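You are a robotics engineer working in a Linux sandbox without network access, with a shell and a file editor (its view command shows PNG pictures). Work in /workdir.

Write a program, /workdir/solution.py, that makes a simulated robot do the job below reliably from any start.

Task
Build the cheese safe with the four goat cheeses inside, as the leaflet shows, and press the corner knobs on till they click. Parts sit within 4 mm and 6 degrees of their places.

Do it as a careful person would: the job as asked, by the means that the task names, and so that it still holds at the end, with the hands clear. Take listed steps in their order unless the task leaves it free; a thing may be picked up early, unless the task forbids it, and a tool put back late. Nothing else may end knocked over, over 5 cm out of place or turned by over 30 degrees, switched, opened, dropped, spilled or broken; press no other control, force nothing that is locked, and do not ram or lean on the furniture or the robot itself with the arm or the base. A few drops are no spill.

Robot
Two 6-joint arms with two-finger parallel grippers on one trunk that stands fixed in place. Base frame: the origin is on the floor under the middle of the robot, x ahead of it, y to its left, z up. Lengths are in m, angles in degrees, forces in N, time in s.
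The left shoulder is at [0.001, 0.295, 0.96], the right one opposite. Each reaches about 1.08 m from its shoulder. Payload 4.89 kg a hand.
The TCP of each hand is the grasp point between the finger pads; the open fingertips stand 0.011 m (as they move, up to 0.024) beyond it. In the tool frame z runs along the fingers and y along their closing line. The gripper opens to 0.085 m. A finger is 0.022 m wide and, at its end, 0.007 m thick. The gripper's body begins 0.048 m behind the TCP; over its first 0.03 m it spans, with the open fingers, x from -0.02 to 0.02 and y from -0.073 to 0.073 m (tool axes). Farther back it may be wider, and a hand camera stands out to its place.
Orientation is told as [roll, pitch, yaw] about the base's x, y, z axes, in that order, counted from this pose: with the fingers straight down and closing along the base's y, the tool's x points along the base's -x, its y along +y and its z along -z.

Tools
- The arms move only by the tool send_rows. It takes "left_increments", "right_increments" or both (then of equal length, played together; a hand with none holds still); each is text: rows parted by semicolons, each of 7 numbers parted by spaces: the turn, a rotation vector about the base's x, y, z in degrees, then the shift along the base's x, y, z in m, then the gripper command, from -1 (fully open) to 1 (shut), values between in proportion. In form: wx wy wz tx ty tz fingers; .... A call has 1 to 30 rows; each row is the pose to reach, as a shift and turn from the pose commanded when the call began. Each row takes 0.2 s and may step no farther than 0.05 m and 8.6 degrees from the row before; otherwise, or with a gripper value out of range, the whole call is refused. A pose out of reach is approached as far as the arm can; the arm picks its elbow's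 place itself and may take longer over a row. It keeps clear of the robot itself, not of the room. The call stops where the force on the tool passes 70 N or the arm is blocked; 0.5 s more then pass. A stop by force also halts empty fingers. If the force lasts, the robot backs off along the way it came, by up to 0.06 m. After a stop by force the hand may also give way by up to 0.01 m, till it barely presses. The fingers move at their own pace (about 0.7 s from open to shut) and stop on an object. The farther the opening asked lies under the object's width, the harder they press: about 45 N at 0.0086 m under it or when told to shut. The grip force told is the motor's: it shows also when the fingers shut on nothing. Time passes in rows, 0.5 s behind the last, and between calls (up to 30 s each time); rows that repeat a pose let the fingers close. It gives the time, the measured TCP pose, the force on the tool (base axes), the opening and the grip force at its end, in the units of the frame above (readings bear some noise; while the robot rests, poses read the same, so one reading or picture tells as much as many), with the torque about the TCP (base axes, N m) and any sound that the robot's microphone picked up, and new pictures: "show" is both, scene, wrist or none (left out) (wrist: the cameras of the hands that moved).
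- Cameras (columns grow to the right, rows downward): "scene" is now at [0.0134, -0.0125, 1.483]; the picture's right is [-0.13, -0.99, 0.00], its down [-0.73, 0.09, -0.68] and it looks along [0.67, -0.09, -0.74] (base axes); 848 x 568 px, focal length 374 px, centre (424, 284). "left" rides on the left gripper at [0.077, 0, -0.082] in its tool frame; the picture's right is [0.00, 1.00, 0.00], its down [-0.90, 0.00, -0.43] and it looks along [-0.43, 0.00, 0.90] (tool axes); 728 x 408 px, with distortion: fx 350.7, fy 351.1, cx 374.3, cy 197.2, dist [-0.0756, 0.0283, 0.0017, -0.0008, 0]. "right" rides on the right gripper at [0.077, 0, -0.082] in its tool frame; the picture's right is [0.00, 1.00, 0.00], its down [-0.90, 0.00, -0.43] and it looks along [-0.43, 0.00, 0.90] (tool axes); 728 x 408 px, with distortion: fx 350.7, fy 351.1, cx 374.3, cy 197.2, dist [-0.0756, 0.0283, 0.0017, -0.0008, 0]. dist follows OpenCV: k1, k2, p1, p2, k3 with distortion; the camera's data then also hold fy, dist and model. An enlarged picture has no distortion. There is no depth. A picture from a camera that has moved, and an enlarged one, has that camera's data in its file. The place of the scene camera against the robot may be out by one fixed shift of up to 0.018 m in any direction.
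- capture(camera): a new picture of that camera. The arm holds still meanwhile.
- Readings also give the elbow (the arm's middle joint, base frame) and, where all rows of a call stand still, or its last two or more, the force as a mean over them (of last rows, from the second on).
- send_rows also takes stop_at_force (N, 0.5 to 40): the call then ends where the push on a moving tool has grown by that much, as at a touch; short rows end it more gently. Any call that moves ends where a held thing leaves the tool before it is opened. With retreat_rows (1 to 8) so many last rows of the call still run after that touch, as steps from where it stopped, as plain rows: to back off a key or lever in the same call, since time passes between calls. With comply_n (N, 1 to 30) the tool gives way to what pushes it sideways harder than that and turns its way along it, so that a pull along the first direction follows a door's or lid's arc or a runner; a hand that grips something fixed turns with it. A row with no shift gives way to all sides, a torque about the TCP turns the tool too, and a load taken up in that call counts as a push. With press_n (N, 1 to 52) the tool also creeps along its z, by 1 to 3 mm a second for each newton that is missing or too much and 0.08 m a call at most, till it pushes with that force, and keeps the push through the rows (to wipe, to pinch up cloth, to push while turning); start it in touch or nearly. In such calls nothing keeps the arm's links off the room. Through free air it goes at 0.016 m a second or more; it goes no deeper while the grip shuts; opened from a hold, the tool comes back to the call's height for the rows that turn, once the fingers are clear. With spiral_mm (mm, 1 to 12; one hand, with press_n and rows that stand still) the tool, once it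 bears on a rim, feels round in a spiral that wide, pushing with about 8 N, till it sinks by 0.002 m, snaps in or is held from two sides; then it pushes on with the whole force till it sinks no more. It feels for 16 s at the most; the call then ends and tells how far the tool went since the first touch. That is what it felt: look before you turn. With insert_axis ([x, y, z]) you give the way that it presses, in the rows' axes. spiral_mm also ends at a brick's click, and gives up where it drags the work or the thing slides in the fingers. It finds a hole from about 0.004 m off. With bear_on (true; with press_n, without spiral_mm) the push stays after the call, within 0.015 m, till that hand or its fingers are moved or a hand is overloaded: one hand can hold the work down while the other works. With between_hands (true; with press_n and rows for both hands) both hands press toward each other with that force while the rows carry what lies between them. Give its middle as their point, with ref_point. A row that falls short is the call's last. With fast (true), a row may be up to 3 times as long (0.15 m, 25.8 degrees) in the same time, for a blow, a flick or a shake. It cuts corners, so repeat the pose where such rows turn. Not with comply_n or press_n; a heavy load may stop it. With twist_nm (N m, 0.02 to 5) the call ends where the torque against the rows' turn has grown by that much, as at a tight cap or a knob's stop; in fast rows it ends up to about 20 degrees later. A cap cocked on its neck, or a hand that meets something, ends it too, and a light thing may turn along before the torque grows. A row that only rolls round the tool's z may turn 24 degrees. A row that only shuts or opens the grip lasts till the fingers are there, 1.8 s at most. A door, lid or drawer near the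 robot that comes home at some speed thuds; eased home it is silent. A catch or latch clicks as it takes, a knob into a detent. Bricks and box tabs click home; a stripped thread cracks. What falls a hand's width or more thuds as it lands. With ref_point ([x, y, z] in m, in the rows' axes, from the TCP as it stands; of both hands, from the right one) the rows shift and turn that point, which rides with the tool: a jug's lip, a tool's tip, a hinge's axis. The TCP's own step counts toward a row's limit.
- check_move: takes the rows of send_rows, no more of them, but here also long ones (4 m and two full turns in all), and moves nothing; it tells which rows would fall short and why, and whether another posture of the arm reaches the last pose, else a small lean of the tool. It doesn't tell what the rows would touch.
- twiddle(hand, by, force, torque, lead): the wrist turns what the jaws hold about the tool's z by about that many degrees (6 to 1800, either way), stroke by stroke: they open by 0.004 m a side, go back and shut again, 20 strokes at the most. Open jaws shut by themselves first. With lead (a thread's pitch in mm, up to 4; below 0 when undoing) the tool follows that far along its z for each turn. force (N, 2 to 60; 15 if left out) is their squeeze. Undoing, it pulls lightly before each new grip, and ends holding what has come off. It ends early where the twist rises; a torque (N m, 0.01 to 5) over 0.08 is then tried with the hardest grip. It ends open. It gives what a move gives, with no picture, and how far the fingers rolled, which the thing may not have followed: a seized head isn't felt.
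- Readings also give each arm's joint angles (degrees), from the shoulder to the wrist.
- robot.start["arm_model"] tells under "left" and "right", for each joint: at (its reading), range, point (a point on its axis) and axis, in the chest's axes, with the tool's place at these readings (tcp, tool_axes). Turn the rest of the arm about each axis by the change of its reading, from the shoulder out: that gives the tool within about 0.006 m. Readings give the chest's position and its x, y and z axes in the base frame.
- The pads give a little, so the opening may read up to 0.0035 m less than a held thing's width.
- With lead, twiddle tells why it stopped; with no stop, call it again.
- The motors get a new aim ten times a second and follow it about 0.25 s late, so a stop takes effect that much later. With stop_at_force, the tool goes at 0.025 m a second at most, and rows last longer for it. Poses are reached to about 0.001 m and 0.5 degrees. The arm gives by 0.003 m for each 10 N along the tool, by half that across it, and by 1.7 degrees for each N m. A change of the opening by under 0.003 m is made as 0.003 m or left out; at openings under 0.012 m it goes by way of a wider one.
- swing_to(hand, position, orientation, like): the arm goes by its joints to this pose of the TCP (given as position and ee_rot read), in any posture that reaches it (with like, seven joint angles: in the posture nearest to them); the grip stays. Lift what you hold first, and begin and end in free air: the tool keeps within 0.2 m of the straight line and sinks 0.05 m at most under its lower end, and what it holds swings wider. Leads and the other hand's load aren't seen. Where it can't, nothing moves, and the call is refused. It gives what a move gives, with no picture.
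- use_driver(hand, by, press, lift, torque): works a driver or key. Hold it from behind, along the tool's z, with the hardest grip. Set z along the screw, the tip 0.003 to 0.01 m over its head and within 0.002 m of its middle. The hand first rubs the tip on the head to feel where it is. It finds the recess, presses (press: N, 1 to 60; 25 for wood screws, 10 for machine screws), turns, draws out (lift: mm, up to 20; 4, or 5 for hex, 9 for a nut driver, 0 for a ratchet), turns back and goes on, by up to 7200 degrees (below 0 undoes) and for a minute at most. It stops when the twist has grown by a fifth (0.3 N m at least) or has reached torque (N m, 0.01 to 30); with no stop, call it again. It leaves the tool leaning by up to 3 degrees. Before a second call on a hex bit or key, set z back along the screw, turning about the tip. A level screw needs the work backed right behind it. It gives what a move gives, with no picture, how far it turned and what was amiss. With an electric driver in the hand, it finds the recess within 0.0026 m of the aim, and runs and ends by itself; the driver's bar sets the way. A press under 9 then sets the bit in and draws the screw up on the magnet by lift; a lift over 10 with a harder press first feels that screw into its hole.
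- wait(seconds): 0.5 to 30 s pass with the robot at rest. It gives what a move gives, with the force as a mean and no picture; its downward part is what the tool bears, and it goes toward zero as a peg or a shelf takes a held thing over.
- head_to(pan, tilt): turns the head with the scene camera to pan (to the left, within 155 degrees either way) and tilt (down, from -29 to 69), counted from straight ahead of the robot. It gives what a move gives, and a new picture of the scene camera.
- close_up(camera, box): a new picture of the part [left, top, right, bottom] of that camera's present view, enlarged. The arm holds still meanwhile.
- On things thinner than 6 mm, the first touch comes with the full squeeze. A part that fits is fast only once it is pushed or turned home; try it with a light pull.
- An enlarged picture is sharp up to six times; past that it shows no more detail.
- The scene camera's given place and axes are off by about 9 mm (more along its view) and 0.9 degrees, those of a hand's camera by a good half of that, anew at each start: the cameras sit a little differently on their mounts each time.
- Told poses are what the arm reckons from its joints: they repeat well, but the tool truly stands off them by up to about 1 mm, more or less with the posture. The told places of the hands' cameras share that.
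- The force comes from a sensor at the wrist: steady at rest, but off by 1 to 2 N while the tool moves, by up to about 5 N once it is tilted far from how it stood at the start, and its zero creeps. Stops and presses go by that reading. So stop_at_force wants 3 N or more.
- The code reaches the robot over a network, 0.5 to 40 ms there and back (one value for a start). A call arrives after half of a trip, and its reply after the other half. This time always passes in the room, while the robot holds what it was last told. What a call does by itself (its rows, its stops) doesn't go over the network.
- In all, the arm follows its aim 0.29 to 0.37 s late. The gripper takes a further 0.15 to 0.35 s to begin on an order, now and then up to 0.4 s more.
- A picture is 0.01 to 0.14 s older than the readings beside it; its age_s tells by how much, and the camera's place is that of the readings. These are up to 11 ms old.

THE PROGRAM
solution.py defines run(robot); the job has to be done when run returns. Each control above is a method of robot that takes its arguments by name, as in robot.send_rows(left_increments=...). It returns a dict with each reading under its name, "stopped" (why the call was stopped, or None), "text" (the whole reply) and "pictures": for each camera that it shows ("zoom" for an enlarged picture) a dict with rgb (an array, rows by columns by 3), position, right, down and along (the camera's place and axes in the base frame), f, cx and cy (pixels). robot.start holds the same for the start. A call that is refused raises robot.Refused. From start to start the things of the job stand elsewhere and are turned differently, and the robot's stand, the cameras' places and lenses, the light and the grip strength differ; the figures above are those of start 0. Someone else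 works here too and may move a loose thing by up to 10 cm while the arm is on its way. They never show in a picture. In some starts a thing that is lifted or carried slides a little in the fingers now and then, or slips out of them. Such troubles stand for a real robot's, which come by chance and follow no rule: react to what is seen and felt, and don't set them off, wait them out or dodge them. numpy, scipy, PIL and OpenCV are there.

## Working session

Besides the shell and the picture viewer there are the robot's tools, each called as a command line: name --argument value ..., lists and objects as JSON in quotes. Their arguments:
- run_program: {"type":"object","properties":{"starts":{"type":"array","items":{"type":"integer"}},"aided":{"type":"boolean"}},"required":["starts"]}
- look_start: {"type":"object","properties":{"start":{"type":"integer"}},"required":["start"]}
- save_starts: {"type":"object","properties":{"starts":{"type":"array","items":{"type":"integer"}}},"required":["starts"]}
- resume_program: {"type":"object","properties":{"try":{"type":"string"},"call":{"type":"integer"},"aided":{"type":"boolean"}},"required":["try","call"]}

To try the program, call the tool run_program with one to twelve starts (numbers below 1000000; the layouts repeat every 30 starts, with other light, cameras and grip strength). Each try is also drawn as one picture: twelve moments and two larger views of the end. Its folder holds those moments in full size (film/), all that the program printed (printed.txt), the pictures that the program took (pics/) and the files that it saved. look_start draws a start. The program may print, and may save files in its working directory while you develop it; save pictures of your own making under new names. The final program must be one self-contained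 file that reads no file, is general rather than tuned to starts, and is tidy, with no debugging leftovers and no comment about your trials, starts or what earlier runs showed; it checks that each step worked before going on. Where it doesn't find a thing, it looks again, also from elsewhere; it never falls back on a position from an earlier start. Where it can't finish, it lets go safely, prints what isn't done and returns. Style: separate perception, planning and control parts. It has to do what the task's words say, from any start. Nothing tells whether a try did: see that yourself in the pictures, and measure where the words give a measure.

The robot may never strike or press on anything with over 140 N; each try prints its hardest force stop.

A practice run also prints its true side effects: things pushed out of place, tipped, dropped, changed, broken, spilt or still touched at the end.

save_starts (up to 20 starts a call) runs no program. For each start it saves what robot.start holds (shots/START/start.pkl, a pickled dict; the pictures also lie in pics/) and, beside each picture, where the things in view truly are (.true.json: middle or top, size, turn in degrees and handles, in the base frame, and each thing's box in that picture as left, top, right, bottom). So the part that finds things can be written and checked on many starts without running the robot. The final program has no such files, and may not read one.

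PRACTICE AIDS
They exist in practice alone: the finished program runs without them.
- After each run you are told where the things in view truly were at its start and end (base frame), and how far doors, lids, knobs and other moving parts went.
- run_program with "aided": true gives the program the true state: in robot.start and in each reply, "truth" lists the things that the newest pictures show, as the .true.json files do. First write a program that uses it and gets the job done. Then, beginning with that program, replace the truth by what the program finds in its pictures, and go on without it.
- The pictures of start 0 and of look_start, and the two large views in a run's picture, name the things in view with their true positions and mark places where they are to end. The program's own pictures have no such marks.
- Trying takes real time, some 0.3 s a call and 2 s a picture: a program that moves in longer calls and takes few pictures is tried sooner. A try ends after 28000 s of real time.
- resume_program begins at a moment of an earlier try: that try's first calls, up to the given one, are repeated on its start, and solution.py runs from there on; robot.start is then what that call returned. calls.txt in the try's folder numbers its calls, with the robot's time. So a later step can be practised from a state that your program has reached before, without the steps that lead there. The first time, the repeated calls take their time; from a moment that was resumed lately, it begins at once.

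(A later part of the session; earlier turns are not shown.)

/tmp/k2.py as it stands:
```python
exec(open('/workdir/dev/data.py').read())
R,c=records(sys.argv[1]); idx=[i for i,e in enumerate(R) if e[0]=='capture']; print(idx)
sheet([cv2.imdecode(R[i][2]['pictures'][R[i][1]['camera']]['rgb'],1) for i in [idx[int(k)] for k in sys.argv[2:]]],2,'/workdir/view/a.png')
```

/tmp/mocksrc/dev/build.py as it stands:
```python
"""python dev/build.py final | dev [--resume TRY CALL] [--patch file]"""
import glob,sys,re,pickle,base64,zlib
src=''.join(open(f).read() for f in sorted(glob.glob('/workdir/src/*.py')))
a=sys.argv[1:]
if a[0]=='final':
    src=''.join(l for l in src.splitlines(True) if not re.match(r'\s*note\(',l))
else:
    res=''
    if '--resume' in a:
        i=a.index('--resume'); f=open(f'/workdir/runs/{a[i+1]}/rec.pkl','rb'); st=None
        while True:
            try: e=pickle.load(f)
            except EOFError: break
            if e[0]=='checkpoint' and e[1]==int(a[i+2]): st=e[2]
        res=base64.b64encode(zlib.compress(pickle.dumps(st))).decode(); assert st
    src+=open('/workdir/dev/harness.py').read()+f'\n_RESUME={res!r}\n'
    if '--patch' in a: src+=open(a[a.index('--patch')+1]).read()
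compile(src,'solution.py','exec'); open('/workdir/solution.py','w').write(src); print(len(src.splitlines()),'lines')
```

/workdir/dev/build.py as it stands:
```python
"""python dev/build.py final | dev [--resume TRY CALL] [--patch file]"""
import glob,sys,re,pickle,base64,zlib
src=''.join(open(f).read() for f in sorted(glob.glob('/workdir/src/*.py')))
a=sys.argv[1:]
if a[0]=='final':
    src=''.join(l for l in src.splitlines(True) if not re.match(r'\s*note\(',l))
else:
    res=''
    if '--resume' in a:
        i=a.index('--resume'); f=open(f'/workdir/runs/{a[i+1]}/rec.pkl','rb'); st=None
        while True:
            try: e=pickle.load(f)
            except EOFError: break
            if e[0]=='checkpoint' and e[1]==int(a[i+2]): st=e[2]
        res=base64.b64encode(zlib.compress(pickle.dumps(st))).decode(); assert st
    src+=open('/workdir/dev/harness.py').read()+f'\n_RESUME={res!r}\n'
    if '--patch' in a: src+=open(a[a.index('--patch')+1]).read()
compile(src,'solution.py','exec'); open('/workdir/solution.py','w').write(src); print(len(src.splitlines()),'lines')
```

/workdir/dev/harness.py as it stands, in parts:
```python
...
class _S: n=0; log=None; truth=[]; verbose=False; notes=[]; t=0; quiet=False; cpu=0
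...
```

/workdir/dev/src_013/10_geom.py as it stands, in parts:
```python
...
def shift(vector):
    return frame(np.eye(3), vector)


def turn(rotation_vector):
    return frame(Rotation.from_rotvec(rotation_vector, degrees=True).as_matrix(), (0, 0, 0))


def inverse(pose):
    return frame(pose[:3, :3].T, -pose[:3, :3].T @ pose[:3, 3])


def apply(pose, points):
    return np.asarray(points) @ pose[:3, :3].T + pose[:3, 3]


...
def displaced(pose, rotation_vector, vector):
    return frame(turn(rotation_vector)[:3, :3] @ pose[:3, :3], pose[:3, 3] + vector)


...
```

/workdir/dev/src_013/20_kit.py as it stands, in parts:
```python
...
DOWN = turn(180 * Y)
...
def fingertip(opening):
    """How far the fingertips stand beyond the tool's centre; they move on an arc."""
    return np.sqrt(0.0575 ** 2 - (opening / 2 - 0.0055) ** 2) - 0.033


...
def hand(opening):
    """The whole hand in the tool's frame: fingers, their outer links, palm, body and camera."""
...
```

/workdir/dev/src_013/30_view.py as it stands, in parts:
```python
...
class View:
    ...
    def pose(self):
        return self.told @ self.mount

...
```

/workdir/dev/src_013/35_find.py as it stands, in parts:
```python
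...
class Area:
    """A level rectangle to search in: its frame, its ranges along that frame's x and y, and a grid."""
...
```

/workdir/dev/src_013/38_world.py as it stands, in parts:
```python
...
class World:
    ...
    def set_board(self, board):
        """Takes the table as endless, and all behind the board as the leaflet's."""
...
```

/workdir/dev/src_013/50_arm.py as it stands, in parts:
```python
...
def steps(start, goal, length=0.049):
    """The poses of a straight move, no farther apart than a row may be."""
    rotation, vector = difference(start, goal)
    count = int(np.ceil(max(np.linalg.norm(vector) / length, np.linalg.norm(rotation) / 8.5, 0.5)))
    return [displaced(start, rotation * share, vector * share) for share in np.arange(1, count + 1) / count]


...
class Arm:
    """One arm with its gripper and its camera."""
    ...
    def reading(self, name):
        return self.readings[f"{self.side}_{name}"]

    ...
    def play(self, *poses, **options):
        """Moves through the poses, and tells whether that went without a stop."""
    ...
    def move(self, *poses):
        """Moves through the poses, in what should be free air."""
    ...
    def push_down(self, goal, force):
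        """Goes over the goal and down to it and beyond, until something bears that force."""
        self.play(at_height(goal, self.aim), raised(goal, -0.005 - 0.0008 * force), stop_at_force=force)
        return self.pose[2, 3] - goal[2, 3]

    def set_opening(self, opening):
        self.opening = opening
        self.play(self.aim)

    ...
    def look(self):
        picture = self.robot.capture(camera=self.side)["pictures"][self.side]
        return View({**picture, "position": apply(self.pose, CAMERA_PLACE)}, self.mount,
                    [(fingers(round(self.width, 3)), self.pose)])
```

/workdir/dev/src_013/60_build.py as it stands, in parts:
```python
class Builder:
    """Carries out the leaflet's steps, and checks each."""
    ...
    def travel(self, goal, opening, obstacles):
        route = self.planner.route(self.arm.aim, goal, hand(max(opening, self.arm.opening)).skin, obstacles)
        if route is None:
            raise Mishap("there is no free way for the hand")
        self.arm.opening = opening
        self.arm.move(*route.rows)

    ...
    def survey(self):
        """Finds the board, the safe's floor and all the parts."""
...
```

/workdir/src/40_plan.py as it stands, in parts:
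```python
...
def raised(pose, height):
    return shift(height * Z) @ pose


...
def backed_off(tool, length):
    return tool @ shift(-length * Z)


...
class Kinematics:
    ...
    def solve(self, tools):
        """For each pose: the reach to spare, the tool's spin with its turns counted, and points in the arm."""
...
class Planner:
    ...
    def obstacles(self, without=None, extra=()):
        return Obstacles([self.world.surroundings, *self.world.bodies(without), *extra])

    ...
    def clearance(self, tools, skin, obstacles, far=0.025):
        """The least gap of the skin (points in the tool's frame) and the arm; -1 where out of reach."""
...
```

View /workdir/view/a.png

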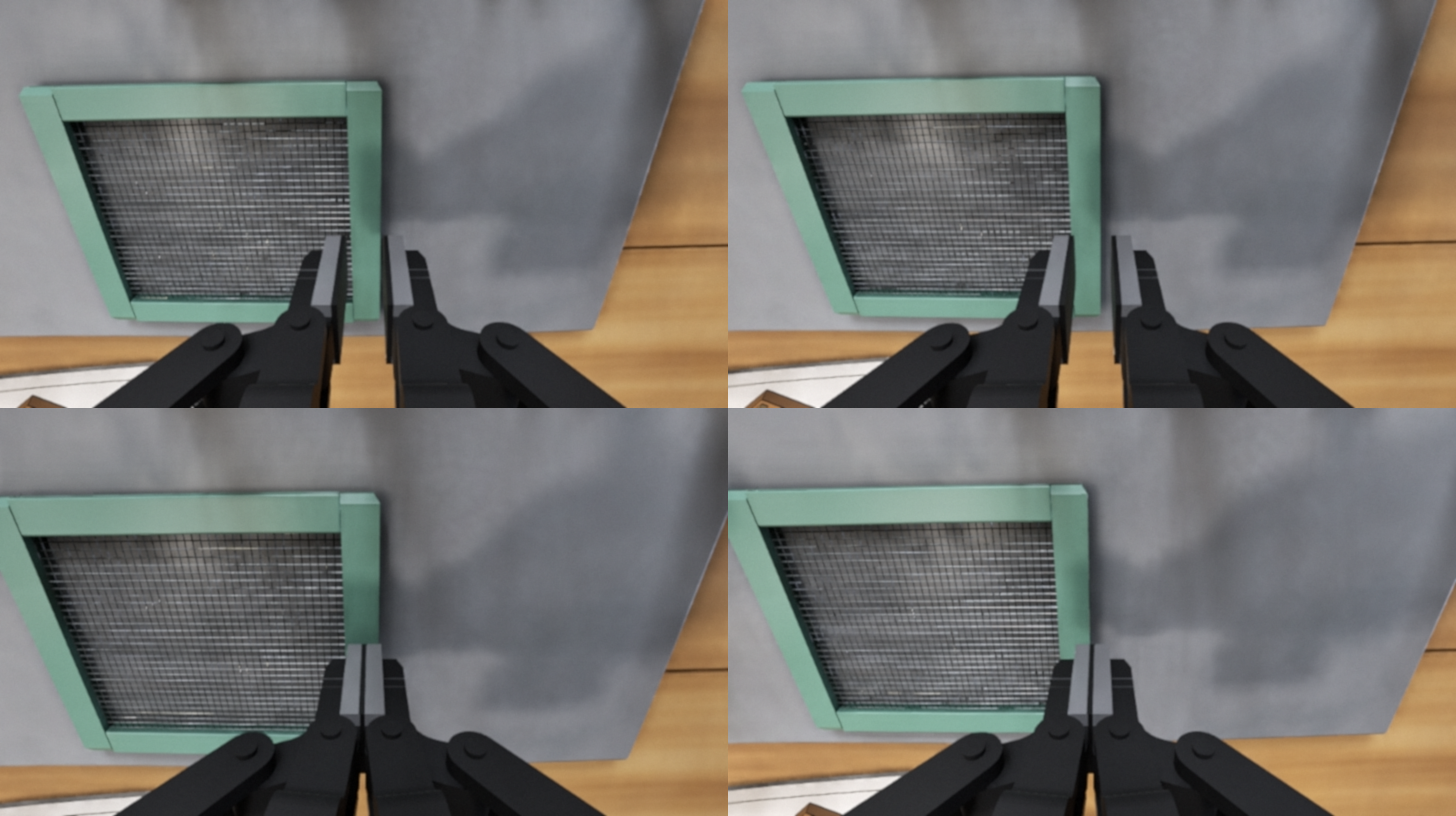

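```bash
cd /workdir; cat > dev/x_scoop.py <<'E'

def _flat(near):
    t=min((t for t in _S.truth if 'panel' in t['name']),key=lambda t:np.linalg.norm(np.array(t['centre'])-near)); print('   panel',t['centre'],t['yaw'],t['tilt']); return t
def _say(tag,a): print(tag,a.reading('position'),a.reading('ee_rot'),'w',a.width,a.reading('gripper_force'),'F',a.reading('ft_force'),a.reading('moment'),a.reading('joint angles'),(a.readings['stopped'] or '')[:70])
def _build(self):
    self.survey(); arm,world=self.arm,self.world; F=world.floor
    Arm(self.robot,'left').move(shift((0.3,0.62,1.2))@DOWN)
    world.set_board(Area(world.board.pose,(-.44,.445),world.board.ys)); world.floor=F
    C=shift((0.715,-0.008,0.742))@turn(-46*Z)
    T=backed_off(C@shift(.0055*Z)@DOWN,fingertip(.06))
    self.travel(raised(T,.04),.06,self.planner.obstacles()); arm.look()
    arm.play(raised(T,.008)); arm.push_down(T,4); _say('down',arm)
    goal=shift(-0.15*F[:3,0]-.01*F[:3,1])@arm.aim@turn(-4*Z)
    arm.play(*steps(arm.aim,goal,.008),press_n=5); _say('slid',arm); arm.play(raised(arm.aim,.06)); arm.look(); t=_flat(goal[:3,3])
    print('uv',apply(inverse(F),t['centre']))
    C=shift([*t['centre'][:2],.742])@turn(t['yaw']*Z)
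    tilt=55; w=.04
    # frame at the lower pad's tip edge
    best=None
    for spin in(90,-90):
        R=C@shift((-.0693+.009,0,-.0053))@turn(-tilt*Y)
        T=R@shift((w/2,0,0))@turn(spin*Z)@DOWN; T=backed_off(T,fingertip(w))
        gaps=self.planner.clearance(np.array([T,backed_off(T,.01),raised(backed_off(T,.02),.03)]),hand(w).skin,self.planner.obstacles()); print(spin,gaps,self.kinematics.solve(T)[:2])
        if best is None or gaps.sum()>best[0]: best=(gaps.sum(),T,R)
    _,T,R=best; out=shift(-.02*C[:3,0])@T
    self.travel(raised(out,.04),w,self.planner.obstacles()); arm.look()
    arm.play(raised(out,.005)); print('gap',arm.push_down(out,3)); arm.play(raised(arm.aim,.001)); _say('on table',arm)
    arm.play(shift(.02*C[:3,0])@arm.aim,stop_at_force=3); _say('in',arm); arm.look(); _flat(T[:3,3])
    down=-R[:3,0]
    for ww in(.032,.024,.017):
        step=arm.opening-ww; arm.opening=ww; arm.play(shift(down*step/2)@arm.aim); _say('closing',arm)
    arm.look(); _flat(T[:3,3])
    arm.set_opening(0.); _say('shut',arm); arm.look(); _flat(T[:3,3])
    for k in range(4):
        arm.play(*steps(arm.aim,shift(.025*Z+.003*(k+1)*C[:3,0])@arm.aim,.006)); _say('up',arm); arm.look(); _flat(T[:3,3])
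    arm.play(raised(arm.aim,.12)); arm.play(displaced(arm.aim,tilt*C[:3,1],(0,0,0))); _say('upright',arm); arm.look(); _flat(arm.pose[:3,3]-.07*Z)
Builder.build=_build
E
python dev/build.py dev --resume 013_start336 102 --patch dev/x_scoop.py
```

```text
2041 lines
```

resume_program --try "runs/014_start336" --call 111 --aided true

```text
start 336: the program ran to its end; ended at 290 s after 32 calls; force stops 0; side effects: cheese cage panel1 is still touched; picture: runs/017_start336/film.png
truly, at the start (base frame, m): cheese safe floor middle [0.814, -0.262, 0.757], turned -46.0 degrees; drying rack middle [0.678, 0.026, 0.776], turned -46.0 degrees; goat cheese middle [0.844, -0.442, 0.753], turned -46.0 degrees; goat cheese middle [0.9, -0.499, 0.753], turned -46.0 degrees; goat cheese middle [0.956, -0.556, 0.753], turned -46.0 degrees; goat cheese middle [1.012, -0.614, 0.753], turned -46.0 degrees; grooved post middle [0.89, -0.39, 0.82], turned -46.0 degrees; grooved post middle [0.928, -0.429, 0.82], turned -46.0 degrees; grooved post middle [0.933, -0.348, 0.82], turned -46.0 degrees; grooved post middle [0.971, -0.387, 0.82], turned -46.0 degrees; gauze panel middle [0.477, -0.006, 0.801], turned 44.0 degrees; gauze panel middle [0.516, -0.046, 0.801], turned 44.0 degrees; gauze panel middle [0.555, -0.086, 0.801], turned 44.0 degrees; front panel middle [0.598, -0.13, 0.801], turned 44.0 degrees; safe roof middle [1.087, -0.469, 0.762], turned -46.0 degrees; corner knob middle [0.6, -0.198, 0.753], turned -46.0 degrees
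truly, at the end (base frame, m): cheese safe floor middle [0.814, -0.262, 0.757], turned -46.0 degrees; drying rack middle [0.813, -0.261, 0.806], turned -46.0 degrees; goat cheese middle [0.813, -0.309, 0.794], turned -29.0 degrees; goat cheese middle [0.814, -0.215, 0.794], turned -46.0 degrees; goat cheese middle [0.859, -0.263, 0.794], turned -44.0 degrees; goat cheese middle [0.767, -0.261, 0.794], turned -46.0 degrees; grooved post middle [0.92, -0.263, 0.831], turned 135.0 degrees; grooved post middle [0.815, -0.156, 0.831], turned -136.0 degrees; grooved post middle [0.812, -0.368, 0.831], turned 44.0 degrees; grooved post middle [0.707, -0.26, 0.831], turned -45.0 degrees; gauze panel middle [0.477, -0.006, 0.801], turned 44.0 degrees; gauze panel middle [0.575, 0.119, 0.892], turned -34.0 degrees; gauze panel middle [0.555, -0.086, 0.801], turned 44.0 degrees; front panel middle [0.598, -0.13, 0.801], turned 44.0 degrees; safe roof middle [1.087, -0.469, 0.762], turned -46.0 degrees; corner knob middle [0.6, -0.198, 0.753], turned -46.0 degrees
 [0.01, 0.08, 0.0] [22.2, 51.8, 0.0, 71.3, 123.2, 89.8, 68.2] stopped in row 2 (right hand): the force on the tool changed by as muc
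slid [0.6039, 0.0915, 0.7662] [0.0, 0.0, -42.0] w 0.0608 1.3 F [2.8, -0.9, 4.2] [0.04, 0.13, -0.02] [32.9, 48.7, 0.0, 77.7, 126.3, 90.0, 74.9] 
   panel [0.606, 0.09, 0.745] -42.0 90
uv [-0.3953  0.0984  0.0025]
90 [0.0005 0.0062 0.025 ] (array(0.1554), np.float64(44.24226926260974))
-90 [-1.     -1.      0.0046] (array(-1.), np.float64(224.24226926260977))
gap -6.979277854868293e-05
on table [0.5409, 0.1485, 0.7668] [-55.1, -0.2, 47.9] w 0.0404 0.2 F [2.3, 1.2, -0.2] [-0.09, 0.16, -0.29] [54.6, 59.7, 0.0, 70.6, 120.9, 144.6, 11.6] 
in [0.5553, 0.1351, 0.7666] [-55.1, -0.2, 47.9] w 0.0404 0.2 F [2.0, 1.0, -1.0] [-0.12, 0.08, -0.22] [53.2, 59.3, 0.0, 72.0, 124.1, 144.8, 9.1] 
   panel [0.607, 0.089, 0.746] -42.0 90
closing [0.5545, 0.1363, 0.7634] [-54.7, 0.1, 47.9] w 0.0324 0.0 F [2.9, 0.7, 1.1] [0.03, 0.34, -0.28] [53.2, 59.6, 0.0, 71.7, 123.8, 144.4, 9.1] 
closing [0.5527, 0.1381, 0.7602] [-54.7, 0.1, 47.9] w 0.024 0.0 F [3.4, 0.7, 0.8] [-0.09, 0.17, -0.27] [53.4, 60.0, 0.0, 71.5, 123.6, 144.4, 9.4] 
closing [0.5511, 0.1393, 0.7575] [-54.8, 0.1, 47.9] w 0.0168 0.0 F [3.0, 0.4, 1.4] [0.0, 0.22, -0.27] [53.6, 60.2, 0.0, 71.3, 123.6, 144.4, 9.7] 
   panel [0.609, 0.087, 0.745] -42.0 90
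shut [0.551, 0.1393, 0.7578] [-55.1, 0.1, 47.9] w 0.0128 29.8 F [2.5, 0.4, 2.2] [-0.1, 0.12, -0.25] [53.6, 60.3, 0.0, 71.2, 123.3, 144.7, 10.0] 
   panel [0.609, 0.086, 0.746] -42.0 90
up [0.5534, 0.1377, 0.7825] [-55.3, 0.1, 47.8] w 0.0108 29.5 F [2.4, 0.8, 1.6] [-0.27, -0.06, -0.27] [53.4, 58.1, 0.0, 71.7, 121.7, 144.9, 9.7] 
   panel [0.612, 0.085, 0.759] -42.0 90
up [0.5574, 0.1333, 0.8066] [-55.2, 0.1, 48.0] w 0.0088 29.8 F [2.4, 1.3, 0.7] [-0.27, -0.08, -0.26] [53.0, 55.7, 0.0, 72.4, 120.9, 144.8, 8.7] 
   panel [0.614, 0.082, 0.771] -42.0 90
up [0.5642, 0.1276, 0.8318] [-55.0, 0.0, 48.0] w 0.0068 30.0 F [2.8, 1.2, 0.0] [-0.03, 0.26, -0.31] [52.3, 53.4, 0.0, 72.9, 120.1, 144.7, 7.5] 
   panel [0.617, 0.08, 0.784] -42.0 90
up [0.5733, 0.1193, 0.8569] [-55.0, 0.0, 48.0] w 0.0068 30.1 F [1.9, 1.6, -0.5] [-0.11, 0.14, -0.29] [51.3, 51.1, 0.0, 73.4, 119.7, 144.8, 5.9] 
   panel [0.626, 0.072, 0.809] -42.0 90
upright [0.5734, 0.1197, 0.9769] [0.1, 0.0, 48.0] w 0.0068 29.7 F [0.6, -0.3, -0.1] [0.06, 0.1, 0.0] [36.0, 36.0, 0.0, 66.5, 102.5, 89.9, -12.0] 
   panel [0.575, 0.119, 0.892] -33.0 90
The cheese safe is built.
end: calls 32 t 290.4 cpu 1
```

```bash
cd /workdir; python /tmp/k2.py 017_start336 1 2 3 5 7 10
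```

```text
[3, 8, 10, 15, 19, 21, 23, 25, 27, 29, 32]
```

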